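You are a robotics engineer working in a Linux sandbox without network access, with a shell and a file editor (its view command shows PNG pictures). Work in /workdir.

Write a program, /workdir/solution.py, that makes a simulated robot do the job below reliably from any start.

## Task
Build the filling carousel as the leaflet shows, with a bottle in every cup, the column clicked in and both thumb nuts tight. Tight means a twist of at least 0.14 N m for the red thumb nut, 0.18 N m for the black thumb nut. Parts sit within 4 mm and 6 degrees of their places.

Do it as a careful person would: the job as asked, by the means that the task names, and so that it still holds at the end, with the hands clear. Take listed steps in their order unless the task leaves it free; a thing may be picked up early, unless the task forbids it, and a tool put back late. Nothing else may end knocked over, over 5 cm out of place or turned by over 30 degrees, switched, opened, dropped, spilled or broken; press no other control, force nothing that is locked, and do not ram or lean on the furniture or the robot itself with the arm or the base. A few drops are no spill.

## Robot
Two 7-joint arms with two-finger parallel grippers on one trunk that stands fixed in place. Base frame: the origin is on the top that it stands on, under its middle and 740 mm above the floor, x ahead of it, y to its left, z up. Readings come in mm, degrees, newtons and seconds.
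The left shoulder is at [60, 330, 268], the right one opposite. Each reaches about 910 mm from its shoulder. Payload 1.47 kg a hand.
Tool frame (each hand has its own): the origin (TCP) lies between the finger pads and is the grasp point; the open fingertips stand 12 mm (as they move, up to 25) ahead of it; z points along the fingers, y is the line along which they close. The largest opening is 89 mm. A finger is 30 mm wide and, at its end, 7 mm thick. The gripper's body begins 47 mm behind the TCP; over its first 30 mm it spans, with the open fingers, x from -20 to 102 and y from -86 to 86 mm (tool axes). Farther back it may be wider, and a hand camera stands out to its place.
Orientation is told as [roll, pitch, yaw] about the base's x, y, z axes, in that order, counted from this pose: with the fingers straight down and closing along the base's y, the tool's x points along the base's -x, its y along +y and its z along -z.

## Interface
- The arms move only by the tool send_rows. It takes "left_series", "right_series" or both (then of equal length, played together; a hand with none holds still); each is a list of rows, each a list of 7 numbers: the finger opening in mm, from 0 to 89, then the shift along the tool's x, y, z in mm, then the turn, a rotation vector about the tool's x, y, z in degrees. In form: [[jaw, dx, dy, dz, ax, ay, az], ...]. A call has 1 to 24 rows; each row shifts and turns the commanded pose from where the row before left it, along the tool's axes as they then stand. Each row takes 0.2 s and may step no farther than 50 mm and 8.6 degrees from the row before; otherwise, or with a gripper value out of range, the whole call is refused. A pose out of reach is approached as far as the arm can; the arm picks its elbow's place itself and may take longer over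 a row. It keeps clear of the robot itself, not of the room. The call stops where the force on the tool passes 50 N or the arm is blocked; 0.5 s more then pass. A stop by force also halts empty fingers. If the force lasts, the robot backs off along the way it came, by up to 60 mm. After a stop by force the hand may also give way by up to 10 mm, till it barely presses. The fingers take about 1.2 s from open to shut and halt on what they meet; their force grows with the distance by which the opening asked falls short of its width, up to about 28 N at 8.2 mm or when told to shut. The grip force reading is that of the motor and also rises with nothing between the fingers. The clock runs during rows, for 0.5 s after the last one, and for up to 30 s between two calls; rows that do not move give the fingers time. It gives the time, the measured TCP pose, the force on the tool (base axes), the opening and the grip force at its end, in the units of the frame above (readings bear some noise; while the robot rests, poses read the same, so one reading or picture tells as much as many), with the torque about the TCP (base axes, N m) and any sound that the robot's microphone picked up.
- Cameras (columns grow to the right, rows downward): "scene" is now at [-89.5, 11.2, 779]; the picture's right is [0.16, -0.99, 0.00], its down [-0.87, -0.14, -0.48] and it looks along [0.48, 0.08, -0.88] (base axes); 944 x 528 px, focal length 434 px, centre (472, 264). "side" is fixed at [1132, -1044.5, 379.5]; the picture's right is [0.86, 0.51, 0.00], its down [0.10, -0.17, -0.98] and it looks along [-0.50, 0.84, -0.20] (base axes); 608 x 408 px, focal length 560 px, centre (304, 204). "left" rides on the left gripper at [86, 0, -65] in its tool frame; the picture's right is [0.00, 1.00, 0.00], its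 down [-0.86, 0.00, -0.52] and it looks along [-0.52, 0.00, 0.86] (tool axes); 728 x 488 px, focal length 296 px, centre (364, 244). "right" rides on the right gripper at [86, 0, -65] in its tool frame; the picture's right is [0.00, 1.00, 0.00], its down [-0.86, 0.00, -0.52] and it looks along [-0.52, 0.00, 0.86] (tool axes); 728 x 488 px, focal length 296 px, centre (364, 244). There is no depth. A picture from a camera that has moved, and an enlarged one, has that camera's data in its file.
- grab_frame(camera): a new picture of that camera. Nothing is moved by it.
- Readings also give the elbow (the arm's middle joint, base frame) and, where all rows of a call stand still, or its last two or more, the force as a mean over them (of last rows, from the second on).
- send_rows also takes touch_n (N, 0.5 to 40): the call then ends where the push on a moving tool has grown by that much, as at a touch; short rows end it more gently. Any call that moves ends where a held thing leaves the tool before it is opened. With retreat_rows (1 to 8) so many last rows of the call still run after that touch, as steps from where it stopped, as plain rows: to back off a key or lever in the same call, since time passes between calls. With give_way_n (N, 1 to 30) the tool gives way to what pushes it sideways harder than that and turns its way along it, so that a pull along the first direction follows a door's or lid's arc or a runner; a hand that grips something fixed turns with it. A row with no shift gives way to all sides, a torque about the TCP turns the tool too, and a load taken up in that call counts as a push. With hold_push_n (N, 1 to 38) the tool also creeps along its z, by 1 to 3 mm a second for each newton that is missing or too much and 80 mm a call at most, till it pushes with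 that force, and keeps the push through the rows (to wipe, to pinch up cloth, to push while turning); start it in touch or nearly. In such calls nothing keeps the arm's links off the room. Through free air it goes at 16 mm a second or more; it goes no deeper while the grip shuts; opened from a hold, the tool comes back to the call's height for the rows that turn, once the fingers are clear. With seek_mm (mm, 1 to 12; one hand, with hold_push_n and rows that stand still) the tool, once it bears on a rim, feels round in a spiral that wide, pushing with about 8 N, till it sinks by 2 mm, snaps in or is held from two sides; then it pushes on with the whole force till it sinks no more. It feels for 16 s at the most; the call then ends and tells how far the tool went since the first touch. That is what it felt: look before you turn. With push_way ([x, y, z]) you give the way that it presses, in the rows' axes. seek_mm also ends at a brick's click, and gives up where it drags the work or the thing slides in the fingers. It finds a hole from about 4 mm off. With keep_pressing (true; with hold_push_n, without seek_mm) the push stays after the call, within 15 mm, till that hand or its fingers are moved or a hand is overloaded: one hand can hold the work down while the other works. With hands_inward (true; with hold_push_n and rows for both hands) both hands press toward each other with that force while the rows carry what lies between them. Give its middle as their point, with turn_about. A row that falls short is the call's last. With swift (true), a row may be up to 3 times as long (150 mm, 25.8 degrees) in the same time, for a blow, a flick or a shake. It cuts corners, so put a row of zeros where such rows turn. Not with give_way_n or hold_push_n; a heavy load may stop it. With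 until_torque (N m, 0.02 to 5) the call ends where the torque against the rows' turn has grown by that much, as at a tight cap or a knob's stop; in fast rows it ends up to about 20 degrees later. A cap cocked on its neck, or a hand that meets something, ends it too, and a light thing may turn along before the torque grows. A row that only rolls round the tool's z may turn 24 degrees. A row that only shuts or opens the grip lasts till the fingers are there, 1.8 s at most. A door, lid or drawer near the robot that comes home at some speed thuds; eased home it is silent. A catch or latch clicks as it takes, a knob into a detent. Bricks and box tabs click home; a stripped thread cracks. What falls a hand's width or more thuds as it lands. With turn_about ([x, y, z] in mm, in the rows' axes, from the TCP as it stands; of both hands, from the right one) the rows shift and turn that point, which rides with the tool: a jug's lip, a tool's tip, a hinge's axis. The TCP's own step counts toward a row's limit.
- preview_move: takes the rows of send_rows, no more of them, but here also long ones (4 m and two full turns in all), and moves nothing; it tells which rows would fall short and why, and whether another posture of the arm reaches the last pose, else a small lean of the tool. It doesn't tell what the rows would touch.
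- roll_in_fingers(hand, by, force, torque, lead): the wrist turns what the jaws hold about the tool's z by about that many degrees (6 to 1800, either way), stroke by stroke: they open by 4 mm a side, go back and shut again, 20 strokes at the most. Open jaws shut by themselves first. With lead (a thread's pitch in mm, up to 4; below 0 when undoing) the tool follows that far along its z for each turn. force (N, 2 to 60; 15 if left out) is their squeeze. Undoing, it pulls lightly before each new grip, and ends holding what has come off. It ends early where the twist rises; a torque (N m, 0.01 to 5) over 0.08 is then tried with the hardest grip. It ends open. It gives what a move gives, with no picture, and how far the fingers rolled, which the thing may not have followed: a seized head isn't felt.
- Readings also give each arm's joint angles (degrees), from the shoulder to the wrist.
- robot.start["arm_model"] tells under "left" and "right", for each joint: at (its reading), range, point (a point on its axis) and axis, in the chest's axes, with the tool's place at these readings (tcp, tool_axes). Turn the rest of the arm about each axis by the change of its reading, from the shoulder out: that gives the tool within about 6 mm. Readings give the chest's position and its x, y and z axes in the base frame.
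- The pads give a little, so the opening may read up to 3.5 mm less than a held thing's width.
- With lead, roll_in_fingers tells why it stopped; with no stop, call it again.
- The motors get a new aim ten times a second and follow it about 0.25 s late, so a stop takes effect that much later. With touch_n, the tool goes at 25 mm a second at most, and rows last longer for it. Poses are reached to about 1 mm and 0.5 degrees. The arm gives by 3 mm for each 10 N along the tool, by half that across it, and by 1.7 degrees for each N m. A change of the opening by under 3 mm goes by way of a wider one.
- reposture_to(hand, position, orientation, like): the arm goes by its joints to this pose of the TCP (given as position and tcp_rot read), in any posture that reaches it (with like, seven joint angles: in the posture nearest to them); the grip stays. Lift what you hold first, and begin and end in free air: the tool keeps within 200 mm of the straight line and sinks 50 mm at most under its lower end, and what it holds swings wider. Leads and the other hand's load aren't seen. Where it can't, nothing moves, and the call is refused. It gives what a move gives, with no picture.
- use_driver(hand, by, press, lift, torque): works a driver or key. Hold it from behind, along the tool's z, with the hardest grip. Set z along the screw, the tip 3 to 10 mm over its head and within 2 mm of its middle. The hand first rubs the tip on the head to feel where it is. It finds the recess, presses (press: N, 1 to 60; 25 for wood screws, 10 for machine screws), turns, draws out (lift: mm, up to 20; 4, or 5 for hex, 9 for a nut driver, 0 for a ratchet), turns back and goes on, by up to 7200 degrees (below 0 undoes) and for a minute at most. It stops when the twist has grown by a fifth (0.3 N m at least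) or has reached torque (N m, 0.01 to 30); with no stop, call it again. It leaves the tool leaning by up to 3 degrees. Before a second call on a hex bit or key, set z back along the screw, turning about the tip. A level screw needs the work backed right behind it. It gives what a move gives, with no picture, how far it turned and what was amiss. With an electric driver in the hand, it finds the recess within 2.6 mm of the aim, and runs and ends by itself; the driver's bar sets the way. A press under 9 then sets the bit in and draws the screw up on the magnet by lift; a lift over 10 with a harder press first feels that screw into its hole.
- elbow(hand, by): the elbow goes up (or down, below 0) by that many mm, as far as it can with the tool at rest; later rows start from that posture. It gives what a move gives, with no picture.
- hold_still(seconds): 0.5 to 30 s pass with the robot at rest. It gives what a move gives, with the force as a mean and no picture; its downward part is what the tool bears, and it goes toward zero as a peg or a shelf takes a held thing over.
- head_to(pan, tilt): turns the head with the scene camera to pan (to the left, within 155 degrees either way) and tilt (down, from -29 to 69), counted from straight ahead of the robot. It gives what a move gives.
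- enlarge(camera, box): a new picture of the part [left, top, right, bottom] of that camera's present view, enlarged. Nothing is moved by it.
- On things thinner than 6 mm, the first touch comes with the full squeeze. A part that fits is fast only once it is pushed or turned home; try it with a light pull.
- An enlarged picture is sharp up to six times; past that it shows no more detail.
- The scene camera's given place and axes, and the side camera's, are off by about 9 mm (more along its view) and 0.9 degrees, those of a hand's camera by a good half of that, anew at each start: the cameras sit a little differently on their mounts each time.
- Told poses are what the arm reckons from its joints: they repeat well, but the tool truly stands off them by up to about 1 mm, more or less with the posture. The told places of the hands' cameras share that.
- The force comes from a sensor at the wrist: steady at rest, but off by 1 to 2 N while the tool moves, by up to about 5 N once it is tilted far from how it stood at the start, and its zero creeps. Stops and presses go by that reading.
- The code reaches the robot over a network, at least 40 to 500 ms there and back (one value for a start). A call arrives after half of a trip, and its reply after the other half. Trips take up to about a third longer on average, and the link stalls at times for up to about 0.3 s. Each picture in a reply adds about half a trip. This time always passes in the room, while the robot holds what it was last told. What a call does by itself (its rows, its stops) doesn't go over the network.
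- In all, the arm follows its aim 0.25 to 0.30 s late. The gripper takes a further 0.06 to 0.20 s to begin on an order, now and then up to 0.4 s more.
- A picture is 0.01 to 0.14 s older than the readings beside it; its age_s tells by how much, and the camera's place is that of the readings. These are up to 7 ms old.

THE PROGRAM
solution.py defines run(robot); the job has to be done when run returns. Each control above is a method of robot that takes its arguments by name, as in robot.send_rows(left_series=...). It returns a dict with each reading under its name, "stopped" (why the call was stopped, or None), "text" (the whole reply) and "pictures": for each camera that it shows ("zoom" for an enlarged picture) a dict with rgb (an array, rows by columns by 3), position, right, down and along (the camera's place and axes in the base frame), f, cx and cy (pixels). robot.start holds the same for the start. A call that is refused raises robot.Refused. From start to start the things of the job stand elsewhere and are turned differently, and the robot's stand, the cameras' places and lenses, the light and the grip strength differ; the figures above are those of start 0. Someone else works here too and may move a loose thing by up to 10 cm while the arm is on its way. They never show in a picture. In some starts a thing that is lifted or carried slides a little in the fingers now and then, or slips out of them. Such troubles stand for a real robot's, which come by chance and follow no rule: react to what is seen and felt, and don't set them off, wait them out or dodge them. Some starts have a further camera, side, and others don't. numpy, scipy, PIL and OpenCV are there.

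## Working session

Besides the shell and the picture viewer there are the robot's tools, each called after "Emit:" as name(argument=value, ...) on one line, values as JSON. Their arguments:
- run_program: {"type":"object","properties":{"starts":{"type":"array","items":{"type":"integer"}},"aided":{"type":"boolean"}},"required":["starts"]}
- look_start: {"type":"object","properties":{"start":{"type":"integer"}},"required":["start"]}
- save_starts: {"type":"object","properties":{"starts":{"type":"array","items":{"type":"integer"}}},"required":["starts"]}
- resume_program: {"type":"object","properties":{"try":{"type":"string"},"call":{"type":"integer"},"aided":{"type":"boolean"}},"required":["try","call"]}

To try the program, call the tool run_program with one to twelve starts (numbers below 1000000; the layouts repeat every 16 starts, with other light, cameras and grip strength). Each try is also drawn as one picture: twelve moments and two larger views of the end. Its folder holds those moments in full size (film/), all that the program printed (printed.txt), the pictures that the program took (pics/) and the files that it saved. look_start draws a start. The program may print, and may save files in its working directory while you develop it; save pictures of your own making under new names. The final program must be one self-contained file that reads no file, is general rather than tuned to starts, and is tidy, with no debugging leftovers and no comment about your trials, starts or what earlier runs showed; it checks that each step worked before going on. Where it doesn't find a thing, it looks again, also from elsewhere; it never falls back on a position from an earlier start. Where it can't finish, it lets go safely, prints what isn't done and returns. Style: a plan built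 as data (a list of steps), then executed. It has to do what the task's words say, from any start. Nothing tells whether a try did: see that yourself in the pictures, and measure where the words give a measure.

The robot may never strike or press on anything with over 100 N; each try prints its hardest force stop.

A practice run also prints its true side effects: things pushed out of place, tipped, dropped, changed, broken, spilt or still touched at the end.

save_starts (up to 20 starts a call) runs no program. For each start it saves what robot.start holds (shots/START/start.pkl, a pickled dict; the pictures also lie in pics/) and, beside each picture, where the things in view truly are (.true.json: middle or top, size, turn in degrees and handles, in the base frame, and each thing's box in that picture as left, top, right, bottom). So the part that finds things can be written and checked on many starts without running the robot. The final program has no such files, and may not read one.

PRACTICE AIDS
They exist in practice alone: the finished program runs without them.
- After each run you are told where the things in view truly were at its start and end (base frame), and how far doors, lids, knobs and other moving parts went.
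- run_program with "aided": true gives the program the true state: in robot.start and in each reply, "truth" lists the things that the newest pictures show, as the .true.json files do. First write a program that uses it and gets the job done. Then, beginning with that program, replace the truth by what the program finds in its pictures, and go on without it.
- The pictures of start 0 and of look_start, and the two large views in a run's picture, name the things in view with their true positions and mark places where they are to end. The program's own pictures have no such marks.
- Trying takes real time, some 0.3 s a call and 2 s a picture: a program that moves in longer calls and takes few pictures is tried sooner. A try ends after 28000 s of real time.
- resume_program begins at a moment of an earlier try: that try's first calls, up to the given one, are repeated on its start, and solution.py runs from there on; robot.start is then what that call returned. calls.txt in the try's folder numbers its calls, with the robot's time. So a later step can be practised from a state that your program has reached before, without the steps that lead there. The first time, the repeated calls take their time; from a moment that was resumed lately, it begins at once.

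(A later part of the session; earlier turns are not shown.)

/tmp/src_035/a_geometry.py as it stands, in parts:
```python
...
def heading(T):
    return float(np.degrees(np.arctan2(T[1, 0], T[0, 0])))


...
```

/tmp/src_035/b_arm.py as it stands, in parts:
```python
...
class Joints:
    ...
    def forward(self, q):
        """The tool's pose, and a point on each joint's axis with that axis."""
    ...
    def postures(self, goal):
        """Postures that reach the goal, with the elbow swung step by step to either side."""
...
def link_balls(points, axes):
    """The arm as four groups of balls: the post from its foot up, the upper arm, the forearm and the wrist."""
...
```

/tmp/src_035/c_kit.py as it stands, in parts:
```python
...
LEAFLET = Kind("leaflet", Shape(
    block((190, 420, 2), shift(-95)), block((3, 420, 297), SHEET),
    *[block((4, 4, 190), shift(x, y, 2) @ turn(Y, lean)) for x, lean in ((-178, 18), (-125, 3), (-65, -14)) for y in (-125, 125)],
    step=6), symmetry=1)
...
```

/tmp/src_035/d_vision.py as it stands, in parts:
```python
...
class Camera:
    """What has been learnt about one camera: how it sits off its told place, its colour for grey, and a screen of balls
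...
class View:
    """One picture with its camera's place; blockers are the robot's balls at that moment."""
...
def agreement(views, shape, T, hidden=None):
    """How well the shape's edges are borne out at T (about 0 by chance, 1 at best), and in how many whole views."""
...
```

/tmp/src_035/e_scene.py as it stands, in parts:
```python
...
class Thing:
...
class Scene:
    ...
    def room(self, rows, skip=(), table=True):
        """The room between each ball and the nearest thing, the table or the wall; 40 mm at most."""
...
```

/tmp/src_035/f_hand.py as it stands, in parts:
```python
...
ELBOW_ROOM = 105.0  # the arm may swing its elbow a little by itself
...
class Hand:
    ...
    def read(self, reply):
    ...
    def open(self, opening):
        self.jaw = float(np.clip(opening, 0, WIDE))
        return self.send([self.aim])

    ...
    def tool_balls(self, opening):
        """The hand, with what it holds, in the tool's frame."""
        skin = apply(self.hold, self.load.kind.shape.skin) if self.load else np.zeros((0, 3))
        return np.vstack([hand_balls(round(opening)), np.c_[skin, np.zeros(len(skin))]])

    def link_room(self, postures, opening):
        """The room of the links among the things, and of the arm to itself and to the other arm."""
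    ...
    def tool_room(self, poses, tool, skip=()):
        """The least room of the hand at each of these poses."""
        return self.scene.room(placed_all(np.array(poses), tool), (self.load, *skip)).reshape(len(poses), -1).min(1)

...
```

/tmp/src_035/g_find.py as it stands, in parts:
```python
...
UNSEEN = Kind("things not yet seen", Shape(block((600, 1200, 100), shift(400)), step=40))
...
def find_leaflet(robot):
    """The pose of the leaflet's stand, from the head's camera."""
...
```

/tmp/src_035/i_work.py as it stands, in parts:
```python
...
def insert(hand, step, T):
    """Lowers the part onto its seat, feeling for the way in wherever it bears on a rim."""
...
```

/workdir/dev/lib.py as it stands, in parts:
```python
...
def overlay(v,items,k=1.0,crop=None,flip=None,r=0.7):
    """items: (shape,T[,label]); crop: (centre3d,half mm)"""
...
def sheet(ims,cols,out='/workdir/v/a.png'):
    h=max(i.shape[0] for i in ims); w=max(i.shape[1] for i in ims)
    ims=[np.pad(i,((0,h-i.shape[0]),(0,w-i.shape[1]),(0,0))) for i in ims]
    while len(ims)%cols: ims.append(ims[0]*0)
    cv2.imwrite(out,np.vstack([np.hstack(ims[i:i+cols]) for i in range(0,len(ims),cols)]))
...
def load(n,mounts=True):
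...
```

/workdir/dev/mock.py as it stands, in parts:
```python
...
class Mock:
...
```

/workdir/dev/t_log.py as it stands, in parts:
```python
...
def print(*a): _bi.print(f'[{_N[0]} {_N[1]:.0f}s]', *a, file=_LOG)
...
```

```bash
cd /workdir; dmesg 2>/dev/null | tail -5; cat src/g_find.py
```

```text
# ---------------------------------------------------------------- finding things

TABLE = np.array([(70, -620), (660, 620)])
# hue and its leeway in degrees, least and most saturation, most brightness as a share of the table's
COLOURS = {"red": (0, 12, 0.4, 1, 9), "orange": (22, 12, 0.4, 1, 9), "yellow": (48, 16, 0.3, 1, 9),
           "green": (130, 35, 0.25, 1, 9), "teal": (180, 20, 0.25, 1, 9), "blue": (220, 15, 0.35, 1, 9),
           "purple": (270, 25, 0.25, 1, 9), "cream": (45, 25, 0.08, 0.55, 9), "black": (0, 180, 0, 0.45, 0.58),
           "metal": (0, 180, 0, 0.3, 9), "glass": (0, 180, 0, 0.3, 9)}
COLOURLESS = ("metal", "glass")
CLEAR, SURE, LIKELY = 0.68, 0.55, 0.4


def calibrate(views):
    """Finds the base in views from several sides and, by it, how their camera sits; gives its pose, or None."""
    camera, shape = views[0].camera, BASE.shape
    spots = grid((280, -250), (620, 250), 5)
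    camera.white = np.median(np.vstack([lookup(view.smooth, view.project(spots[view.shows(spots)])) for view in views]), axis=0)
    for view in views:
        for _, T in search([view], shape, [turn(Z, yaw) for yaw in range(0, 180, 4)], spots, 1):
            T = fit(views, shape, T, (20, 20, 0, 0, 0, 5), reaches=(16, 10, 6, 3), mount=True)
            T = max((T, T @ turn(Z, 180)), key=lambda T: agreement(views, shape, T)[0])
            T = fit(views, shape, T, (20, 20, 0, 0, 0, 5), reaches=(4, 2, 1, 1), mount=True)
            if agreement(views, shape, T)[0] > SURE:
                return T
            camera.mount = np.zeros(6)
            for each in views:
                each.update()
    return None


def find_fixture(views, kind, low, high, hidden=None):
    """The pose of a large thing that stands on the table, about square to the robot, within these bounds."""
    found = search(views, kind.shape, [turn(Z, yaw) for yaw in np.arange(-12, 12.1, 1.5)], grid(low, high, 4), 3)
    poses = [fit(views, kind.shape, T, (15, 15, 0, 0, 0, 3), hidden, reaches=(8, 4, 2)) for _, T in found]
    return max(poses, key=lambda T: agreement(views, kind.shape, T, hidden)[0], default=None)


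def tinted(view, kind, points, shine=1.0):
    """Which of the points the view shows in the kind's colour, where that may shine so much brighter."""
    hue, leeway, least, most, brightest = COLOURS[kind.colour]
    hues, saturations, values = view.tints(view.project(points))
    return (np.abs(wrap(hues - hue)) <= leeway) & (saturations >= least) & (saturations <= most) & (values < brightest * shine)


def colour_share(views, kind, T, hidden=None):
    """The share of the part's place in the views that has its colour."""
    points, right, count = apply(T, kind.shape.skin[::3]), 0, 0
    for view in views:
        seen = points[view.shows(points)]
        seen = seen[~hidden(seen, view.eye)] if hidden else seen
        if len(seen):
            right, count = right + tinted(view, kind, seen, 1.5).sum(), count + len(seen)
    return right / max(count, 1)


def likeness(views, kind, T, hidden=None):
    """How much the views look like the part at this pose, and in how many whole views that place shows."""
    score, seen = agreement(views, kind.shape, T, hidden)
    return score * min(1.0, colour_share(views, kind, T, hidden) / (0.3 if kind is PIN else 0.5)), seen


def promising(views, kind, spots):
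    """Which spots have the kind's colour, or for colourless kinds edges, close by in the views that show them."""
    reach = min(0.45 * kind.shape.radius, 25) if kind.colour not in COLOURLESS else 9
    round_about = np.vstack([np.zeros(3), *[apply(turn(Z, a), reach * X) for a in range(0, 360, 60)]])
    votes, shown = np.zeros(len(spots)), np.zeros(len(spots))
    for view in views:
        seen = np.flatnonzero(view.shows(spots, margin=10))
        if len(seen):
            points = (spots[seen, None] + round_about).reshape(-1, 3)
            if kind.colour in COLOURLESS:
                hits = lookup(view.busy, view.project(points)) > 0.22
            else:
                hits = tinted(view, kind, points)
            votes[seen] += hits.reshape(len(seen), -1).sum(1) >= 2
            shown[seen] += 1
    return votes > (0.7 if kind.colour in COLOURLESS else 0.45) * shown


def settle(scene, views, kind, T, hidden=None, spread=(6, 6, 6, 8, 8, 8), reaches=(5, 3, 1.5, 0.8)):
    """The part's pose fitted to the views; a part that may well rest flat on a floor is taken to do so."""
    shape, spread = kind.shape, np.array(spread, float)
    T = fit(views, shape, T, spread, hidden, reaches)
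    up = kind.ups[(kind.ups @ T[2, :3]).argmax()]
    if angle(T[2, :3], up) > np.clip(400 / shape.radius, 2, 14):
        return T
    flat = T @ shift(*shape.middle) @ least_turn(up, T[2, :3]) @ shift(*-shape.middle)
    sinks = apply(flat, shape.skin)[:, 2].min() - np.array([scene.floor(apply(T, shape.middle)[None])[0, 2], *kind.props])
    free = agreement(views, shape, T, hidden)[0]
    for starts, upward in (([raised(flat, -sink) for sink in sinks if abs(sink) < 6], 0.05), ([flat], 1)):
        poses = [fit(views, shape, U, spread * (1, 1, upward, 0, 0, 1), hidden, reaches[-3:]) for U in starts]
        scores = [agreement(views, shape, U, hidden)[0] for U in poses]
        if max(scores, default=-1) > free - 0.07:
            return poses[np.argmax(scores)]
    return T


def overlaps(scene, kind, T):
    """Whether a part at this pose would share room with a known thing, or hang in the air."""
    room = scene.point_room(apply(T, kind.shape.skin))
    others = [other for other in scene.things if other.kind in PARTS]
    twin = any(np.linalg.norm(other.middle - apply(T, kind.shape.middle)) < 14 for other in others)
    pierced = any((kind.shape.distance(apply(inverse(T) @ other.pose, other.kind.shape.skin)) < -2.5).sum() > 12 for other in others)
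    return twin or pierced or (room < -2).mean() > 0.1 or room.min() > 5


def colour_spots(scene, views, kind, spots):
    """The middle of the free place, at any height over the spots, that the most views show in the kind's colour."""
    points = np.vstack([spots[::2] + z * Z for z in range(3, 200, 5)])
    votes = np.sum([view.shows(points) & tinted(view, kind, points) for view in views], axis=0)
    points, votes = points[votes > 2], votes[votes > 2]
    free = scene.point_room(points) > 2 if len(points) else np.zeros(0, bool)
    if not free.any():
        return []
    points = points[free][np.argsort(-votes[free])[:int(kind.shape.radius ** 2 / 12)]]
    near = cdist(points, points) < kind.shape.radius
    return [points[near[near.sum(1).argmax()]].mean(0)]


def unexplained(scene, view, points):
    """Round each point, how dense the clear edges are that belong to no known thing."""
    scale = min(float(view.scale(points.mean(0))), 3)
    free = (view.depths.repeat(4, 0).repeat(4, 1)[:view.size[1], :view.size[0]] == view.depths.max()).astype(np.uint8)
    for thing in scene.things:
        _, pixels, normals, _ = seen_edges(view, thing.kind.shape, thing.pose)
        along = normals[:, ::-1] * (1, -1) * thing.kind.shape.step * scale
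        cv2.polylines(free, np.stack([pixels - along, pixels + along], 1).round().astype(np.int32), False, 0, int(3 + 3 * scale))
    density = cv2.GaussianBlur((np.abs(view.field) > 0.85) * free.astype(np.float32), (0, 0), 12 * scale)
    return lookup(density, view.project(points)) * np.sqrt(scale)


def outline_spots(scene, views, kind, spots):
    """The free places over the spots where unexplained edges look most like a colourless part."""
    points = np.vstack([spots[k % 2::2] + z * Z for k, z in enumerate(range(8, 100, 4))])
    points = points[np.abs(scene.point_room(points) - 22) < 17]
    shown = np.array([view.shows(points) for view in views])
    logs = np.log([unexplained(scene, view, points) + 0.02 for view in views])
    odd = np.exp((logs * shown).sum(0) / (shown.sum(0) + 1e-6)) * (shown.sum(0) > 2)
    some = np.argsort(-odd)[:3000]
    scores = tally(views, kind.shape, kind.attitudes[::len(kind.attitudes) // 300], points[some]).max(0) * np.sqrt(odd[some])
    return list(points[some][peaks(scores, points[some], 5)])


def any_attitude(scene, views, kind, middle):
    """The best poses, as (score, pose), of a part near this middle that may lean on anything or lie on anything."""
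    shape, stances, hidden = kind.shape, kind.attitudes, scene.hider()
    steps = np.arange(-3, 4) * min(shape.radius, 55) / 12
    spots = middle + np.array(list(itertools.product(steps, repeat=3)))
    near = best_views(views, spots[::7])
    scores = tally(near, shape, stances, spots, scale=45 / shape.radius)
    top, found = scores.max(1), []
    facing = stances[:, :3, :3] if kind.symmetry else stances[:, :3, [2, 2, 2]]
    while len(found) < 10 and top.max() > 0:
        best = top.argmax()
        top[np.einsum("nij,ij->n", facing, facing[best]) > 2.85] = 0
        T = fit(near, shape, shift(*spots[scores[best].argmax()]) @ stances[best], (6, 6, 6, 12, 12, 12), hidden, (8, 5, 3))
        T = settle(scene, near, kind, T, hidden)
        found.append((likeness(near, kind, T, hidden)[0], T))
    return found


def at_rest(scene, views, kind, spots, count):
    """The poses, as (score, pose), in which the views show parts of this kind lying flat at the spots."""
    hidden, found = scene.hider(), []
    for rest in kind.rests():
        lying = abs(rest[2, 2]) < 0.99
        period = 360 if lying else 360 / kind.symmetry if kind.symmetry else 1
        stances = [turn(Z, yaw) @ rest for yaw in np.arange(0, period, np.clip(260 / kind.shape.radius, 4, 15))]
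        for floor in [*[spots + prop * Z for prop in kind.props], scene.floor(spots)]:
            sure = [T for score, T in found if score > SURE]
            if sum(all(gap(T, U) > 20 for U in sure[:k]) for k, T in enumerate(sure)) >= count:
                return found
            middles = floor + apply(rest, kind.shape.middle)
            floor = floor[promising(views, kind, middles) & (scene.point_room(middles) > 1)]
            for rough, T in search(views, kind.shape, stances, floor, count + 3) if len(floor) else ():
                if rough > 0.1 and not any(np.linalg.norm(apply(T - U, kind.shape.middle)) < 25 and score > SURE for score, U in found):
                    near = best_views(views, apply(T, kind.shape.skin[::5]))
                    T = settle(scene, near, kind, T, hidden)
                    if not overlaps(scene, kind, T):
                        found.append((likeness(near, kind, T, hidden)[0], T))
    return found


def fallen(scene, views, kind, spots):
    """The poses, as (score, pose), in which the views show a part at the spots, however it may have fallen."""
    found = sorted(at_rest(scene, views, kind, spots, 1), key=lambda pair: -pair[0])
    if not found or found[0][0] < CLEAR:
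        middles = [apply(T, kind.shape.middle) for score, T in found[:1] if score > 0.7 * LIKELY]
        middles += (outline_spots if kind.colour in COLOURLESS else colour_spots)(scene, views, kind, spots)
        for k, middle in enumerate(middles):
            if all(np.linalg.norm(middle - other) > 7 for other in middles[:k]):
                found += [(score - 0.04, T) for score, T in any_attitude(scene, views, kind, middle)]
    return found


def enter(scene, kind, found, count):
    """Adds up to count parts to the scene, at the best of the poses that were found."""
    for score, T in sorted(found, key=lambda pair: -pair[0]):
        if count and score > LIKELY and not overlaps(scene, kind, T):
            scene.things.append(Thing(kind, T))
            count -= 1


# ---------------------------------------------------------------- looking round

# standpoints of the left hand as (x, y, z, yaw); the right hand's are their mirror images
SIDE_VIEWS = [(440, 330, 300, 0), (400, 280, 300, 90), (520, 380, 300, 180), (330, 400, 300, 180), (330, 450, 300, 270)]
BASE_VIEWS = [(440, 0, 190, 270), (440, 0, 240, 180), (440, 0, 190, 90), (440, 0, 240, 0)]
OTHER_VIEWS = [(520, 430, 260, 0), (540, 180, 260, 45), (380, 180, 300, 135), (400, 480, 280, 200), (320, 360, 260, 160),
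               (560, 300, 260, 225), (420, 330, 260, 280), (460, 60, 280, 200)]
UNSEEN = Kind("things not yet seen", Shape(block((600, 1200, 100), shift(400)), step=40))


def tour(hand, standpoints, far=False):
    """Views from those of the standpoints that the hand can reach; with far, also enlarged ones of the distance."""
    height, width = hand.robot.start["pictures"][hand.side]["rgb"].shape[:2]
    views = []
    hand.clear_view()
    for x, y, z, yaw in standpoints:
        with suppress(Trouble):
            hand.travel(upright(x, y * hand.sign, z, yaw * hand.sign))
            views.append(hand.look())
            if far:
                views.append(hand.look([int(0.206 * width), 0, int(0.794 * width), int(0.588 * height)]))
    return views


def views_round(hand, point, radius, distance, yaws=(0, 90, 180, 270)):
    """Views of a ball from those sides that the hand can reach."""
    views = []
    hand.clear_view()
    for yaw in yaws:
        T = upright(0, 0, 0, yaw * hand.sign)
        with suppress(Trouble):
            hand.travel(shift(*(point - apply(T @ CAMERA, distance * Z))) @ T)
            views.append(hand.look(hand.box_round(point, radius)))
    return views


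def find_leaflet(robot):
    """The pose of the leaflet's stand, from the head's camera."""
    stances, picture = [turn(Z, yaw) for yaw in np.arange(-6, 6.1, 1.5)], robot.start["pictures"]["scene"]
    for pan in (0, 15, -15):
        views = [View(picture, Camera("scene"))]
        for _, T in search(views, LEAFLET.shape, stances, grid((200, -170), (330, 170), 4), 1):
            T = fit(views, LEAFLET.shape, T, (20, 20, 0.5, 0.3, 0.3, 5), reaches=(10, 5, 3))
            if agreement(views, LEAFLET.shape, T)[0] > 0.5 * LIKELY:
                return T
        robot.head_to(pan=pan, tilt=62)
        picture = robot.grab_frame(camera="scene")["pictures"]["scene"]
    raise Trouble("the leaflet's stand was not found")


def refit_leaflet(scene, views):
    """Fits the leaflet's stand to the views, and tells their cameras what its sheet hides."""
    leaflet = scene.one(LEAFLET)
    leaflet.pose = fit(views, LEAFLET.shape, leaflet.pose, (15, 15, 0, 0, 0, 3), reaches=(12, 6, 3, 2))
    for view in views:
        view.camera.screen = placed(leaflet.pose, SHEET_BALLS)
        view.update()


def meet_base(hand):
    """Finds the base with this hand, and gives the views that it took."""
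    views = []
    for aside in (0, 70, -70):
        views += tour(hand, [(x, y + aside, z, yaw) for x, y, z, yaw in BASE_VIEWS])
        hand.base = calibrate(views) if views else None
        if hand.base is not None:
            return views
    raise Trouble("the base was not found")


def survey(scene, hands):
    """Looks over the table with both hands and enters all that stands there in the scene."""
    unseen = Thing(UNSEEN, np.eye(4))
    scene.things += [Thing(LEAFLET, find_leaflet(hands[0].robot)), unseen]
    for hand in hands:
        hand.go(raised(hand.at, max(300 - hand.at[2, 3], 5)))
    sides, views = [], []
    for hand in hands:
        hand.other.park()
        sides.append(tour(hand, SIDE_VIEWS, far=True))
        views += sides[-1] + meet_base(hand)
    for view in views:
        view.update()
    scene.things.remove(unseen)
    scene.things.append(Thing(BASE, hands[1].base, built=True))
    refit_leaflet(scene, views)
    for kind, hand, side in zip(TRAYS, hands, sides):
        near, far = sorted((130 * hand.sign, 450 * hand.sign))
        scene.things.append(Thing(kind, find_fixture(side[::2], kind, (370, near), (500, far), scene.hider())))
    rack = apply(scene.one(TRAYS[1]).pose, grid((-140, -20), (-110, 20), 3))
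    for kind, spots in [(COLUMN, rack), *((kind, grid(*TABLE, 3)) for kind in PARTS)]:
        enter(scene, kind, at_rest(scene, views, kind, spots, scene.missing(kind)), scene.missing(kind))


def take_stock(scene, views, spots):
    """Brings the loose parts of the scene up to date with new views, and searches the spots for those that are missing."""
    for thing in scene.loose():
        near = best_views(views, apply(thing.pose, thing.kind.shape.skin[::5]), 4)
        hidden = scene.hider(thing)
        if agreement(near, thing.kind.shape, thing.pose, hidden)[1] > 1.2:
            T = settle(scene, near, thing.kind, thing.pose, hidden, spread=(4, 4, 3, 4, 4, 5))
            if likeness(near, thing.kind, T, hidden)[0] > 0.9 * LIKELY:
                thing.pose = T
            else:
                scene.things.remove(thing)
    for kind in PARTS:
        for _ in range(scene.missing(kind)):
            enter(scene, kind, fallen(scene, views, kind, spots), 1)


def look_round(scene, hands, point):
    """Looks from four sides at the part of the table round a point."""
    hand = hands[int(point[1] < 0)]
    hand.other.park()
    x, y = np.clip(point[:2], (330, -480), (560, 480))
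    views = tour(hand, [(x, y * hand.sign, 270, yaw) for yaw in (0, 90, 180, 270)], far=True)
    if point[0] < 260:
        views += views_round(hand, point, 130, 360, (150, 180, 210, 240))
    if views:
        take_stock(scene, views, grid(np.maximum(point[:2] - 150, TABLE[0]), np.minimum(point[:2] + 150, TABLE[1]), 3))


def look_everywhere(scene, hands):
    """Looks over the whole table again, from other standpoints than the first time."""
    views = []
    for hand in hands:
        hand.other.park()
        views += tour(hand, OTHER_VIEWS, far=True)
    take_stock(scene, views, grid(*TABLE, 3))


def find_base_again(scene, hand):
    """Looks for the base round where it stood, and moves all that is built on it along."""
    base = scene.one(BASE)
    hand.other.park()
    views = views_round(hand, base.middle, 250, 420)
    stances = [shift(*-base.pose[:3, 3]) @ base.pose @ turn(Z, yaw) for yaw in range(-45, 46, 3)]
    found = search(views, BASE.shape, stances, grid(base.pose[:2, 3] - 120, base.pose[:2, 3] + 120, 4), 4) if views else []
    poses = [fit(views, BASE.shape, T, (15, 15, 0, 0, 0, 4), reaches=(8, 4, 2, 1)) for _, T in found]
    T = max(poses, key=lambda T: agreement(views, BASE.shape, T)[0], default=None)
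    if T is None or agreement(views, BASE.shape, T)[0] < 0.8 * LIKELY:
        raise Lost("the base was not found again", base)
    hand.other.base = T @ inverse(hand.base) @ hand.other.base
    hand.base = T
    scene.move_base(T)
```

```bash
cd /workdir; cat src/b_arm.py src/e_scene.py; cat dev/mock.py; cat dev/lib.py
```

```text
# ---------------------------------------------------------------- the arms' joints and bodies

DOWN = np.diag([-1.0, 1.0, -1.0])
CROSS = np.array([np.cross(np.eye(3), axis) for axis in np.eye(3)])


def tool_pose(position, rot):
    return pose(position, Rotation.from_euler("xyz", rot, degrees=True).as_matrix() @ DOWN)


def tool_rot(T):
    return Rotation.from_matrix(T[:3, :3] @ DOWN).as_euler("xyz", degrees=True)


class Joints:
    """Forward and inverse kinematics of one arm, from the model that the robot tells."""

    def __init__(self, start, side):
        model = start["arm_model"][side]
        chest = pose(start["chest position"], np.array(start["chest axes"]).T)
        self.zero = np.array(model["at"], float)
        self.low, self.high = np.array(model["range"], float).T
        self.points = apply(chest, model["point"])
        self.axes = unit(np.array(model["axis"], float) @ chest[:3, :3].T)
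        self.tool = tool_pose(start[side + "_position"], start[side + "_tcp_rot"])
        self.cross = self.cross_of(self.axes)

    def forward(self, q):
        """The tool's pose, and a point on each joint's axis with that axis."""
        t = np.radians(q - self.zero)[:, None, None]
        steps = np.tile(np.eye(4), (7, 1, 1))
        steps[:, :3, :3] += np.sin(t) * self.cross + (1 - np.cos(t)) * self.cross @ self.cross
        steps[:, :3, 3] = self.points - np.einsum("nij,nj->ni", steps[:, :3, :3], self.points)
        for k in range(1, 7):
            steps[k] = steps[k - 1] @ steps[k]
        points = np.einsum("nij,nj->ni", steps[:, :3, :3], self.points) + steps[:, :3, 3]
        return steps[6] @ self.tool, points, np.einsum("nij,nj->ni", steps[:, :3, :3], self.axes)

    def rates(self, T, points, axes):
        return np.vstack([np.einsum("nij,nj->in", self.cross_of(axes), (T[:3, 3] - points) / 300), axes.T])

    def solve(self, goal, q, rounds=30):
        """The joint angles that reach the goal with the least motion from q, or None."""
        q = np.array(q, float)
        for _ in range(rounds):
            T, points, axes = self.forward(q)
            twist = cv2.Rodrigues(goal[:3, :3] @ T[:3, :3].T)[0].ravel()
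            error = np.r_[(goal[:3, 3] - T[:3, 3]) / 300, twist]
            if np.abs(error).max() < 1e-3:
                return q
            J = self.rates(T, points, axes)
            step = np.degrees(J.T @ np.linalg.solve(J @ J.T + 1e-3 * np.eye(6), error))
            q += step * min(1, 30 / max(np.abs(step).max(), 1e-9))
        return None

    @staticmethod
    def cross_of(axes):
        return np.einsum("nk,kij->nij", axes, CROSS)

    def slack(self, q):
        """How far the nearest joint is from its end; the elbow is also kept off the straight, and the hand off the forearm."""
        return float(min((q - self.low).min(), (self.high - q).min(), q[3] - 22, 122 - q[5]))

    def trace(self, q, poses):
        """The postures that the arm takes when it follows these poses from q, or None if it cannot."""
        postures = []
        for T in poses:
            last, q = q, self.solve(T, q, rounds=8)
            if q is None or np.abs(q - last).max() > 35 or self.slack(q) < min(7, self.slack(last) - 0.1):
                return None
            postures.append(q)
        return postures

    def postures(self, goal):
        """Postures that reach the goal, with the elbow swung step by step to either side."""
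        toward = goal[:3, 3] - 220 * goal[:3, 2] - self.points[1]
        seed = np.array([self.axes[0][2] * np.degrees(np.arctan2(toward[1], toward[0])), 0, 0, 115, 0, 70, 0])
        seed[6] = self.roll_to(goal, seed)
        middle = self.solve(goal, seed)
        if middle is None:
            return []
        found = [middle]
        for sense in (-1, 1):
            q, way = middle, sense * np.array([-1, 0, 1, 0, 0, 0, 0])
            for _ in range(8):
                idle = np.linalg.svd(self.rates(*self.forward(q)))[2][-1]
                way = idle * np.sign(idle @ way)
                q = self.solve(goal, q + 20 * way, rounds=6)
                if q is None:
                    break
                found.append(q)
        return [q for q in (wrap(q) * (1, 1, 1, 0, 1, 1, 1) + q * (0, 0, 0, 1, 0, 0, 0) for q in found) if self.slack(q) > 7]

    def roll_to(self, goal, q):
        T, _, axes = self.forward(q)
        return float(np.degrees(np.arctan2(np.cross(T[:3, 0], goal[:3, 0]) @ axes[6], T[:3, 0] @ goal[:3, 0])))


def fingertip(opening):
    """How far the fingertips stand ahead of the TCP; the fingers swing on 55 mm links."""
    return np.sqrt(55.0 ** 2 - (opening / 2 - 8.94) ** 2) - 30.04


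def balls(a, b, radius, spacing=None):
    """Rows of (x, y, z, radius) along a line."""
    a, b = np.array([*a, radius], float), np.array([*b, radius], float)
    n = int(np.linalg.norm(b - a) / (spacing or radius * 0.7)) + 1
    return a + (b - a) * (np.arange(n + 1) / n)[:, None]


def finger_balls(opening):
    """Both fingers with their links, in the tool's frame."""
    y, tip = opening / 2, fingertip(opening)
    rows = [balls((-13.5, y + out, tip - back), (13.5, y + out, tip - back), 1.5, 4)
            for out, back in [(1.5, 1.5), (5.5, 1.5), (1.5, 6), (5.5, 6), (12.5, 10), (12.5, 15)]]
    rows += [balls((-8, y + 7, tip - back), (8, y + 7, tip - back), 7) for back in (14, 21, 28, 35)]
    rows += [balls((x, y + 12, tip - 42), (x, y + 27, tip - 60), 12) for x in (-5, 5)]
    rows += [balls((x, y + 27, tip - 62), (x, 45, -92), 14) for x in (-5, 5)]
    rows += [balls((x, y + 11, tip - 46), (x, 20, -76), 9) for x in (-8, 8)]
    one = np.vstack(rows)
    return np.vstack([one, one * (1, -1, 1, 1)])


BODY_BALLS = np.vstack([balls((0, -22, -78), (0, 22, -78), 22), balls((0, -18, -108), (0, 18, -108), 40),
                        balls((0, 0, -125), (0, 0, -160), 44), balls((35, 0, -125), (88, 0, -88), 13),
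                        *[balls((22, y, -62), (70, y, -66), 16, 16) for y in (-10, 10)],
                        balls((90, -6, -72), (90, 6, -72), 21), balls((-46, -6, -108), (-46, 6, -108), 30)])


@lru_cache(maxsize=None)
def hand_balls(opening):
    return np.vstack([finger_balls(opening), BODY_BALLS])


def placed(T, rows):
    return np.c_[apply(T, rows[:, :3]), rows[:, 3]]


def placed_all(poses, rows):
    points = np.einsum("nij,kj->nki", poses[:, :3, :3], rows[:, :3]) + poses[:, None, :3, 3]
    return np.c_[points.reshape(-1, 3), np.tile(rows[:, 3], len(poses))]


def post_room(poses, opening):
    """For each tool pose, how far the gripper is outside the berth that the robot gives the posts of its arms."""
    y = opening / 2
    half = np.array([(-2, 1.2 * y, 27.5, 23), (-1.5, 52 + 0.14 * y, -37, 24), (0, 0, -97, 74), (83, 0, -51, 20), (1, 59 + y / 2, -53, 20)])
    hand = placed_all(np.reshape(poses, (-1, 4, 4)), np.vstack([half, half * (1, -1, 1, 1)]))
    posts = np.array([(60, side, z, radius) for side in (-330, 330) for z, radius in ((60, 65.5), (125, 61.5), (190, 60))])
    return (cdist(hand[:, :3], posts[:, :3]) - hand[:, 3:] - posts[:, 3]).reshape(-1, 60).min(1)


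def link_balls(points, axes):
    """The arm as four groups of balls: the post from its foot up, the upper arm, the forearm and the wrist."""
    shoulder, top, elbow, wrist, flange = points[[1, 2, 3, 4, 6]]
    up, along = unit(top - shoulder), axes[4] * np.sign(axes[4] @ (wrist - elbow))
    bend = wrist - along * ((wrist - elbow) @ along)
    above = flange + axes[6] * ((wrist - flange) @ axes[6])
    lobe = shoulder - 68 * np.sign(shoulder[1]) * axes[1]
    post = [(*shoulder[:2], -10, 64), balls((*shoulder[:2], 32), shoulder, 54)]
    upper = [balls(shoulder, lobe, 52), balls(lobe, lobe + 110 * up, 46), balls(shoulder + 125 * up, top - 30 * up, 54),
             balls(elbow - 38 * axes[3], elbow + 38 * axes[3], 56)]
    fore = [balls(bend + 50 * along, wrist - 60 * along, 52)]
    end = [balls(wrist - 25 * axes[5], wrist + 25 * axes[5], 50), balls(above, flange, 48)]
    return [np.vstack(group) for group in (post, upper, fore, end)]


def apart(a, b):
    """The least room between two sets of balls."""
    return float((cdist(a[:, :3], b[:, :3]) - a[:, 3:] - b[:, 3]).min())


# ---------------------------------------------------------------- what stands where

WALL_X = -176.0
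HEAD_POST = np.vstack([balls((-50, 0, 0), (-55, 0, 120), 60), balls((-60, 0, 120), (-115, 0, 700), 38), (-100, 0, 770, 70)])


class Trouble(Exception):
    """A step did not work out as planned."""


class Lost(Trouble):
    """A part is not where it was thought to be."""

    def __init__(self, words, thing):
        super().__init__(words)
        self.thing = thing


@dataclass(eq=False)
class Thing:
    kind: Kind
    pose: np.ndarray
    built: bool = False

    @property
    def middle(self):
        return apply(self.pose, self.kind.shape.middle)


class Scene:
    def __init__(self):
        self.things = []

    def all(self, kind):
        return [thing for thing in self.things if thing.kind is kind]

    def one(self, kind):
        return next(iter(self.all(kind)), None)

    def missing(self, kind):
        return kind.count - len(self.all(kind))

    def loose(self, *kinds):
        return [thing for thing in self.things if thing.kind in (kinds or PARTS) and not thing.built]

    def move_base(self, T):
        """Sets the base at this pose, with all that is built on it."""
        moved = T @ inverse(self.one(BASE).pose)
        for thing in self.things:
            if thing.built:
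                thing.pose = moved @ thing.pose

    def room(self, rows, skip=(), table=True):
        """The room between each ball and the nearest thing, the table or the wall; 40 mm at most."""
        points, radii = rows[:, :3], rows[:, 3]
        room = np.minimum(points[:, 0] - WALL_X - radii, 40)
        if table:
            room = np.minimum(room, points[:, 2] - radii)
        low, high = points.min(0) - radii.max() - 40, points.max(0) + radii.max() + 40
        for thing in self.things:
            shape, middle = thing.kind.shape, thing.middle
            if thing in skip or (middle + shape.radius < low).any() or (middle - shape.radius > high).any():
                continue
            local = apply(inverse(thing.pose), points)
            near = np.maximum(local - shape.high, shape.low - local).max(1) - radii < room
            if near.any():
                room[near] = np.minimum(room[near], shape.distance(local[near]) - radii[near])
        return room

    def point_room(self, points, skip=(), table=True):
        return self.room(np.c_[points, np.zeros(len(points))], skip, table)

    def floor(self, spots):
        """The spots raised to the top of the tray, the base plate or the built-in turntable that lies there."""
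        spots = spots * (1, 1, 0)
        for thing in self.things:
            height = {BASE: PLATE_TOP, TRAYS[0]: 4, TRAYS[1]: 4, TURNTABLE: 24 * thing.built}.get(thing.kind)
            if height:
                on = thing.kind.shape.distance(apply(inverse(thing.pose), spots * (1, 1, 0) + (height - 1.5) * Z)) < 0
                spots[on, 2] = np.maximum(spots[on, 2], height)
        return spots

    def hider(self, *skip):
        return lambda points, eye: self.hides(points, eye, skip)

    def hides(self, points, eye, skip=()):
        """Which points lie behind some thing for this eye."""
        hidden = np.zeros(len(points), bool)
        way = unit(points - eye)
        for thing in self.things:
            if thing not in skip and len(points):
                shape, toward = thing.kind.shape, thing.middle - eye
                if toward @ toward - (way @ toward).max() ** 2 < shape.radius ** 2:
                    back = inverse(thing.pose)
                    hidden |= shape.hides(apply(back, points), apply(back, eye), skin=-0.5)
        return hidden
# kinematic stand-in for the robot, for dry runs of the motion code
import pickle,numpy as np
class Mock:
    class Refused(Exception): pass
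    def __init__(s,G,n):
        s.G=G; s.start=pickle.load(open(f'/workdir/shots/{n}/start.pkl','rb')); s.d=dict(s.start); s.K={h:G['Joints'](s.start,h) for h in('left','right')}; s.calls=0; s.log=[]
    def setq(s,h,q):
        T=s.K[h].forward(q)[0]; s.d[h+'_joint angles']=list(q); s.d[h+'_position']=list(T[:3,3]); s.d[h+'_tcp_rot']=list(s.G['tool_rot'](T)); s.calls+=1; return dict(s.d,stopped=None)
    def send_rows(s,left_series=None,right_series=None,**k):
        h='left' if left_series else 'right'; q=np.array(s.d[h+'_joint angles']); T=s.K[h].forward(q)[0]
        for r in left_series or right_series:
            assert np.linalg.norm(r[1:4])<=50 and (np.linalg.norm(r[4:])<=8.6),r
            T=s.G['nudge'](T,np.array(r[1:])); q=s.K[h].solve(T,q); s.d[h+'_width']=r[0]
        s.log.append(('rows',h,len(left_series or right_series),np.round(q).tolist())); return s.setq(h,q)
    def reposture_to(s,hand,position,orientation,like):
        s.log.append(('rep',hand,np.round(position).tolist(),np.round(like).tolist())); return s.setq(hand,s.K[hand].solve(s.G['tool_pose'](position,orientation),like))
    def preview_move(s,**k): return dict(text='')
    def grab_frame(s,camera): return dict(s.d,stopped=None)
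    def enlarge(s,camera,box): return dict(s.d,pictures=dict(zoom=s.d["pictures"][camera]))
    def head_to(s,**k): return dict(s.d,stopped=None)
_S=np.array([[-2.3,20.6,27.5,23.2,24],[-1.5,54.5,-37.3,24.3,2.8],[0.3,-1.7,-97.3,73.9,-26.9],[83,-9.1,-51.2,14.5,27.8],[0.9,67.8,-53.2,20,9.9]])
def _preview(s,left_series=None,right_series=None):
    G=s.G; h='left' if left_series else 'right'; T=s.K[h].forward(np.array(s.d[h+'_joint angles']))[0]; jaw=s.d[h+'_width']; s.previews=getattr(s,'previews',0)+1
    bad=False
    for r in left_series or right_series:
        T=G['nudge'](T,np.array(r[1:])); last=G['post_room'](T,jaw)[0]<1; bad|=last
    return dict(text='fall short'*int(bad)+' no clear posture'*int(last))
Mock.preview_move=_preview
import glob,pickle,sys,time,json,os
for f in sorted(glob.glob('/workdir/src/*.py')): exec(compile(open(f).read(),f,'exec'))
np.set_printoptions(precision=2,suppress=True,linewidth=170)
def overlay(v,items,k=1.0,crop=None,flip=None,r=0.7):
    """items: (shape,T[,label]); crop: (centre3d,half mm)"""
    im=v.rgb[...,::-1].copy()
    if crop is not None:
        m=v.project(np.array(crop[0],float)); h=crop[1]*v.scale(np.array(crop[0],float)); size=(crop[2],)*2; k=crop[2]/2/h; A=np.array([[k,0,crop[2]/2-k*m[0]],[0,k,crop[2]/2-k*m[1]]])
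    else: A=np.array([[k,0,(k-1)/2],[0,k,(k-1)/2]]); size=tuple((v.size*k).astype(int))
    flip=v.camera.name!='scene' if flip is None else flip
    if flip: A=-A; A[:,2]+=np.array(size)-1
    im=cv2.warpAffine(im,A,size,flags=cv2.INTER_CUBIC)
    for it in items:
        _,u,_,_=seen_edges(v,it[0],it[1]); u=u@A[:,:2].T+A[:,2]
        for q in u: cv2.circle(im,tuple(np.round(q*16).astype(int)),int(16*r),(0,0,255),-1,cv2.LINE_AA,4)
        if len(it)>2 and len(u): cv2.putText(im,it[2],(int(u[:,0].min()),int(u[:,1].min())-2),0,0.4,(0,255,255),1)
    return im
def sheet(ims,cols,out='/workdir/v/a.png'):
    h=max(i.shape[0] for i in ims); w=max(i.shape[1] for i in ims)
    ims=[np.pad(i,((0,h-i.shape[0]),(0,w-i.shape[1]),(0,0))) for i in ims]
    while len(ims)%cols: ims.append(ims[0]*0)
    cv2.imwrite(out,np.vstack([np.hstack(ims[i:i+cols]) for i in range(0,len(ims),cols)]))
def truth(n):
    T=[]
    for f in sorted(glob.glob(f'/workdir/shots/{n%16}/pics/*.true.json')):
        for t in json.load(open(f))['things']:
            if not any(t['name']==s['name'] and t['centre']==s['centre'] for s in T): T.append(t)
    return T
def load(n,mounts=True):
    d=pickle.load(open(f'/workdir/data/s{n}.pkl','rb')); cams={k:Camera(k) for k in('left','right','scene')}
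    if mounts:
        m=pickle.load(open('/workdir/data/mounts.pkl','rb'))[n]
        for k in('left','right'): cams[k].mount=m[k][0]
        d['base']=m['right'][1]
    vs=[]
    for side,tag,p,b in d.pop('pics'):
        v=View(p,cams[side],b); v.tag=tag; v.side=side; vs.append(v)
    spots = grid((280, -250), (620, 250), 5)
    for k in('left','right'): cams[k].white=np.median(np.vstack([lookup(v.smooth, v.project(spots[v.shows(spots)])) for v in vs if v.side==k and v.tag=='base']),axis=0)
    return vs,d
def rect(v,z,c,half,k=6,T=np.eye(4),grid=10):
    xs=np.arange(-half[0]*k,half[0]*k)/k+c[0]; ys=-np.arange(-half[1]*k,half[1]*k)/k+c[1]
    G=np.stack([*np.meshgrid(xs,ys),np.full((len(ys),len(xs)),z)],-1)
    im=cv2.remap(v.rgb[...,::-1].copy(),v.project(apply(T,G)).astype(np.float32),None,cv2.INTER_CUBIC)
    if grid:
      for g in range(int(np.ceil(xs[0]/grid))*grid,int(xs[-1])+1,grid):
        x=int(round((g-xs[0])*k)); im[::6,x:x+1]=(0,0,255); cv2.putText(im,str(g),(x+1,10),0,0.35,(0,255,255),1)
      for g in range(int(np.ceil(ys[-1]/grid))*grid,int(ys[0])+1,grid):
        y=int(round((ys[0]-g)*k)); im[y:y+1,::6]=(0,0,255); cv2.putText(im,str(g),(0,y-1),0,0.35,(0,255,255),1)
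    return im
def pfit(views,make,par,T,free,dof=(1,1,0,0,0,1),ranges=(3,1.5,0.8,0.6)):
    from scipy.spatial import cKDTree
    par=dict(par); dof=np.flatnonzero(dof)
    for rng in ranges:
      for it in range(2):
        S=make(par); Sd={n:make({**par,n:par[n]+0.3}) for n in free}; rows=[];res=[];ws=[]
        for v in views:
            eye=apply(inverse(T),v.eye); P,u,n,_=seen_edges(v,S,T)
            if len(P)<8: continue
            px=float(v.scale(apply(T,S.middle))); off,cl=v.edges_across(u,n,max(1.5,rng*px)); sc=cl*np.exp(-(off/max(1.5,rng*px))**2); k=sc.argmax(1); i=np.arange(len(k)); off=off[i,k]; ok=cl[i,k]>0.3; J=[]
            Pa,Ta=S.edges(eye); Tn=Ta[cKDTree(Pa).query(P)[1]]
            for d in dof: J.append(((v.project(apply(nudge(T,np.eye(6)[d]*0.01),P))-u)*n).sum(1)/0.01)
            for nm in free:
                P2,T2=Sd[nm].edges(eye); _,i=cKDTree(np.c_[P2,T2*3]).query(np.c_[P,Tn*3]); d=P2[i]-P; d-=T2[i]*(d*T2[i]).sum(1)[:,None]
                d[np.linalg.norm(d,axis=1)>0.55]=0
                J.append(((v.project(apply(T,P+d))-u)*n).sum(1)/0.3)
            rows.append(np.array(J).T[ok]/px); res.append(off[ok]/px)
        J=np.vstack(rows); r=np.concatenate(res); x=np.zeros(J.shape[1])
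        for k in range(6):
            w=1/(1+((r-J@x)/(rng*0.35))**2)**2; x=np.linalg.solve(J.T@(J*w[:,None])+0.05*np.eye(len(x)),J.T@(w*r))
        st=np.zeros(6); st[dof]=x[:len(dof)]; T=nudge(T,st)
        for i,nm in enumerate(free): par[nm]+=x[len(dof)+i]
    print({k:round(float(par[k]),1) for k in free},'T',np.round(T[:3,3],1),round(heading(T),2),'med',round(float(np.median(abs(r))),2))
    return par,T
KINDS={k.name:k for k in (*PARTS,BASE,LEAFLET,UNSEEN)}
def view(run,n):
    """logged view n of a run -> view, scene, record"""
    d=pickle.load(open(f'/workdir/runs/{run}/views/{n}.pkl','rb')); cam=Camera(d['side']); cam.mount=d['mount']; cam.white=d['white']; A=d['told']
    v=View(dict(rgb=cv2.imread(f'/workdir/runs/{run}/views/{n}.png')[...,::-1].copy(),f=d['f'],cx=d['centre'][0]+.5,cy=d['centre'][1]+.5,right=A[:3,0],down=A[:3,1],along=A[:3,2],position=A[:3,3]),cam,d['blockers'])
    sc=Scene(); sc.things=[Thing(TRAYS[k] if isinstance(k,int) else KINDS[k],T,b) for k,T,b in d['things']]
    return v,sc,d
def hands_at(start,sc,d):
    sys.path.insert(0,'/workdir/dev'); from mock import Mock
    r=Mock(globals(),start%16); H=[Hand(r,s,sc) for s in('left','right')]; H[0].other,H[1].other=H[1],H[0]
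    for h in H:
        q=d['q'] if h.side==d['side'] else min(h.joints.postures(h.home),key=lambda q:abs(q[2]))
        r.d[h.side+'_width']=d['width']; h.read(r.setq(h.side,q)); h.aim=h.at; h.jaw=h.width
    return H
def run_views(run,a=0,b=60):
    """logged views a..b with the mounts and whites that the run ended up with"""
    ns=sorted(int(os.path.basename(f)[:-4]) for f in glob.glob(f'/workdir/runs/{run}/views/*.pkl')); cams={}; vs=[]
    for n in ns:
        d=pickle.load(open(f'/workdir/runs/{run}/views/{n}.pkl','rb'))
        if d['mount'].any(): c=cams.setdefault(d['side'],Camera(d['side'])); c.mount=d['mount']; c.white=d['white']
    for n in ns:
        if a<=n<=b:
            v,_,d=view(run,n); v.camera=cams.get(d['side'],v.camera); v.update(); v.n=n; v.side=d['side']; vs.append(v)
    return vs
```

```bash
cd /workdir; cat > /tmp/s33.py <<'EOF'
exec(open('/workdir/dev/lib.py').read())
for n in (1,33):
    s=pickle.load(open(f'/workdir/shots/{n}/start.pkl','rb'))
    print(n,{k:s[k] for k in s if k not in('pictures','arm_model','text')})
    class R: start=s
    T=find_leaflet(R); print(T[:3,3],heading(T))
    v=View(s['pictures']['scene'],Camera('scene')); print(agreement([v],LEAFLET.shape,T))
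    cv2.imwrite(f'/workdir/v/l{n}.png',overlay(v,[(LEAFLET.shape,T)]))
sheet([cv2.imread(f'/workdir/v/l{n}.png') for n in (1,33)],1)
EOF
OMP_NUM_THREADS=1 python3 /tmp/s33.py; ls shots
```

```text
1 {'stopped': None, 'time_s': 0.0, 'left_position': [414.2, 207.0, 263.0], 'left_tcp_rot': [0.0, 0.1, 0.2], 'left_force': [0.0, 0.0, 0.0], 'left_moment': [0.0, 0.0, 0.0], 'left_width': 88.8, 'left_grasp_force': 0.0, 'left_joint angles': [71.9, -28.7, -44.5, 129.8, -20.6, 72.7, -142.3], 'left_elbow': [62.0, 444.0, 543.1], 'right_position': [433.6, -161.6, 289.1], 'right_tcp_rot': [0.0, 0.0, 0.0], 'right_force': [0.0, 0.0, 0.0], 'right_moment': [0.0, 0.0, 0.0], 'right_width': 88.8, 'right_grasp_force': 0.2, 'right_joint angles': [66.2, -17.0, -37.0, 120.6, -10.6, 73.5, -146.5], 'right_elbow': [69.9, -385.0, 560.1], 'chest position': [0.1, 0.0, 268.0], 'chest axes': [[1.0, -0.0002, 0.0], [0.0002, 1.0, 0.0], [0.0, 0.0, 1.0]], 'head pan, tilt': [-7.7, 61.5]}
[277.44 -63.34   0.28] 1.65289369599774
(np.float64(0.47184322694578945), 1.0)
33 {'stopped': None, 'time_s': 0.0, 'left_position': [410.8, 213.5, 316.0], 'left_tcp_rot': [0.0, 0.0, 0.0], 'left_force': [0.0, 0.0, 0.0], 'left_moment': [0.0, 0.0, 0.0], 'left_width': 88.8, 'left_grasp_force': 0.0, 'left_joint angles': [77.7, -33.7, -45.2, 122.5, -23.4, 83.2, -139.4], 'left_elbow': [68.1, 467.0, 532.2], 'right_position': [449.0, -112.5, 276.0], 'right_tcp_rot': [0.0, 0.0, 0.0], 'right_force': [0.0, 0.0, 0.0], 'right_moment': [0.0, 0.0, 0.0], 'right_width': 88.8, 'right_grasp_force': 0.1, 'right_joint angles': [33.3, -6.1, -3.9, 115.8, -0.4, 70.3, -150.4], 'right_elbow': [79.0, -320.9, 564.9], 'chest position': [-0.1, 0.2, 268.2], 'chest axes': [[1.0, 0.0, 0.0], [0.0, 1.0, 0.0], [0.0, 0.0, 1.0]], 'head pan, tilt': [3.0, 58.5]}
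[230.16 -70.37  -2.54] 1.6039564083187174
(np.float64(0.5550886100154295), 1.0)
0
1
10
11
12
13
14
15
2
3
33
4
5
6
7
8
9
```

View /workdir/v/a.png

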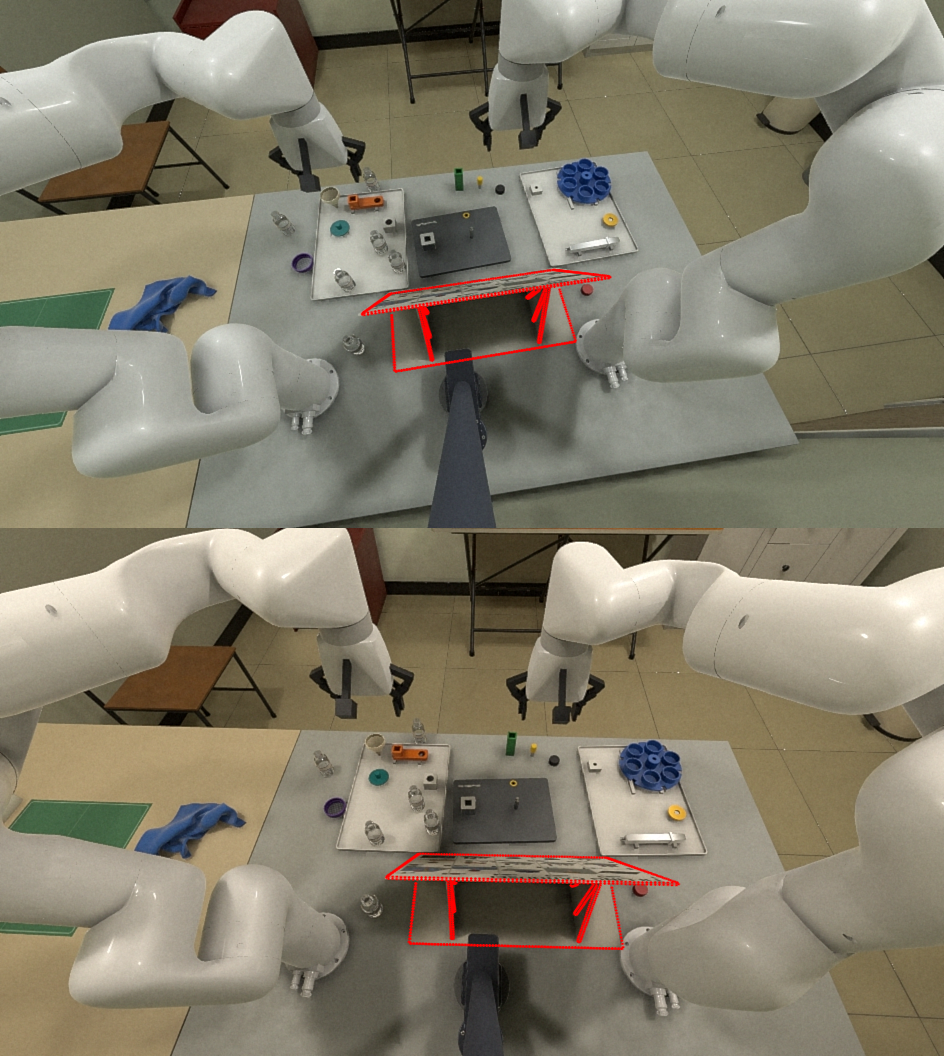

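```bash
cd /workdir; cat > /tmp/s33.py <<'EOF'
exec(open('/workdir/dev/lib.py').read())
sys.path.insert(0,'/workdir/dev'); from mock import Mock
r=Mock(globals(),33); sc=Scene(); H=[Hand(r,s,sc) for s in('left','right')]; H[0].other,H[1].other=H[1],H[0]
sc.things+=[Thing(LEAFLET,find_leaflet(r)),Thing(UNSEEN,np.eye(4))]
print(LEAFLET.shape.low,LEAFLET.shape.high)
h=H[1]
print('start',h.link_room([h.q],89), h.tool_room([h.at,h.home],h.tool_balls(89)))
for q in h.joints.postures(h.home):
    T,p,a=h.joints.forward(q); print(q.round(),round(h.link_room([q],89),1),[round(float(sc.room(g).min()),1) for g in link_balls(p,a)], sc.room(np.array([(*p[3],ELBOW_ROOM)])))
T,p,a=h.joints.forward(h.q); print([round(float(sc.room(g).min()),1) for g in link_balls(p,a)])
EOF
OMP_NUM_THREADS=1 python3 /tmp/s33.py; grep -n "LEAFLET\|SHEET" src/c_kit.py; grep -h "carousel base middle" -o runs/*/result.txt 2>/dev/null | head -1; ls runs/036_start28
```

```text
[-190. -210.    0.] [  0.3  210.   259.96]
start -7.05579809307018 [40. 40.]
[ -22.  -22.    0.  126.    0.   75. -112.] -48.1 [-74.0, -42.1, 40.0, 40.0] [40.]
[  -8.  -22.  -12.  126.   -5.   75. -108.] -37.5 [-74.0, -31.5, 40.0, 40.0] [40.]
[   6.  -24.  -24.  126.  -10.   76. -103.] -22.6 [-74.0, -16.6, 40.0, 40.0] [40.]
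[ 21. -27. -35. 126. -16.  77. -98.] -14.5 [-74.0, -8.5, 40.0, 40.0] [40.]
[ 34. -33. -44. 125. -22.  80. -91.] -6.7 [-74.0, -0.7, 40.0, 40.0] [40.]
[ 46. -40. -51. 125. -30.  84. -84.] -3.3 [-74.0, 2.7, 40.0, 40.0] [40.]
[ 57. -50. -54. 123. -38.  91. -76.] -3.3 [-74.0, 2.7, 40.0, 40.0] [40.]
[ 66. -60. -55. 122. -46.  99. -69.] -3.3 [-74.0, 2.7, 40.0, 40.0] [40.]
[ 75. -71. -53. 121. -53. 109. -62.] -3.3 [-74.0, 2.7, 40.0, 40.0] [40.]
[ -37.  -22.   12.  126.    5.   75. -117.] -49.9 [-74.0, -43.9, 40.0, 40.0] [40.]
[ -51.  -24.   24.  126.   10.   76. -122.] -39.4 [-74.0, -33.4, 40.0, 40.0] [40.]
[ -65.  -27.   35.  126.   16.   77. -127.] -26.3 [-74.0, -20.3, 40.0, 40.0] [40.]
[ -79.  -33.   44.  125.   22.   80. -133.] -17.9 [-74.0, -11.9, 40.0, 40.0] [40.]
[ -91.  -40.   51.  125.   30.   84. -141.] -10.7 [-74.0, -4.7, 40.0, 40.0] [40.]
[-101.  -50.   54.  123.   38.   91. -149.] -4.5 [-74.0, 1.5, 40.0, 40.0] [40.]
[-111.  -60.   55.  122.   46.   99. -156.] -3.3 [-74.0, 2.7, 40.0, 40.0] [40.]
[-120.  -71.   53.  121.   53.  109. -163.] -11.6 [-74.0, -5.6, 40.0, 40.0] [40.]
[-74.0, -1.1, 40.0, 40.0]
150:SHEET = shift(-1, 0, 2) @ turn(Y, -30)
151:SHEET_BALLS = placed(SHEET, np.vstack([balls((0, -196, z), (0, 196, z), 10, 12) for z in np.linspace(14, 283, 23)]))
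152:LEAFLET = Kind("leaflet", Shape(
153:    block((190, 420, 2), shift(-95)), block((3, 420, 297), SHEET),
calls.txt
film
film.png
log.txt
pics
printed.txt
solution.py
views
```

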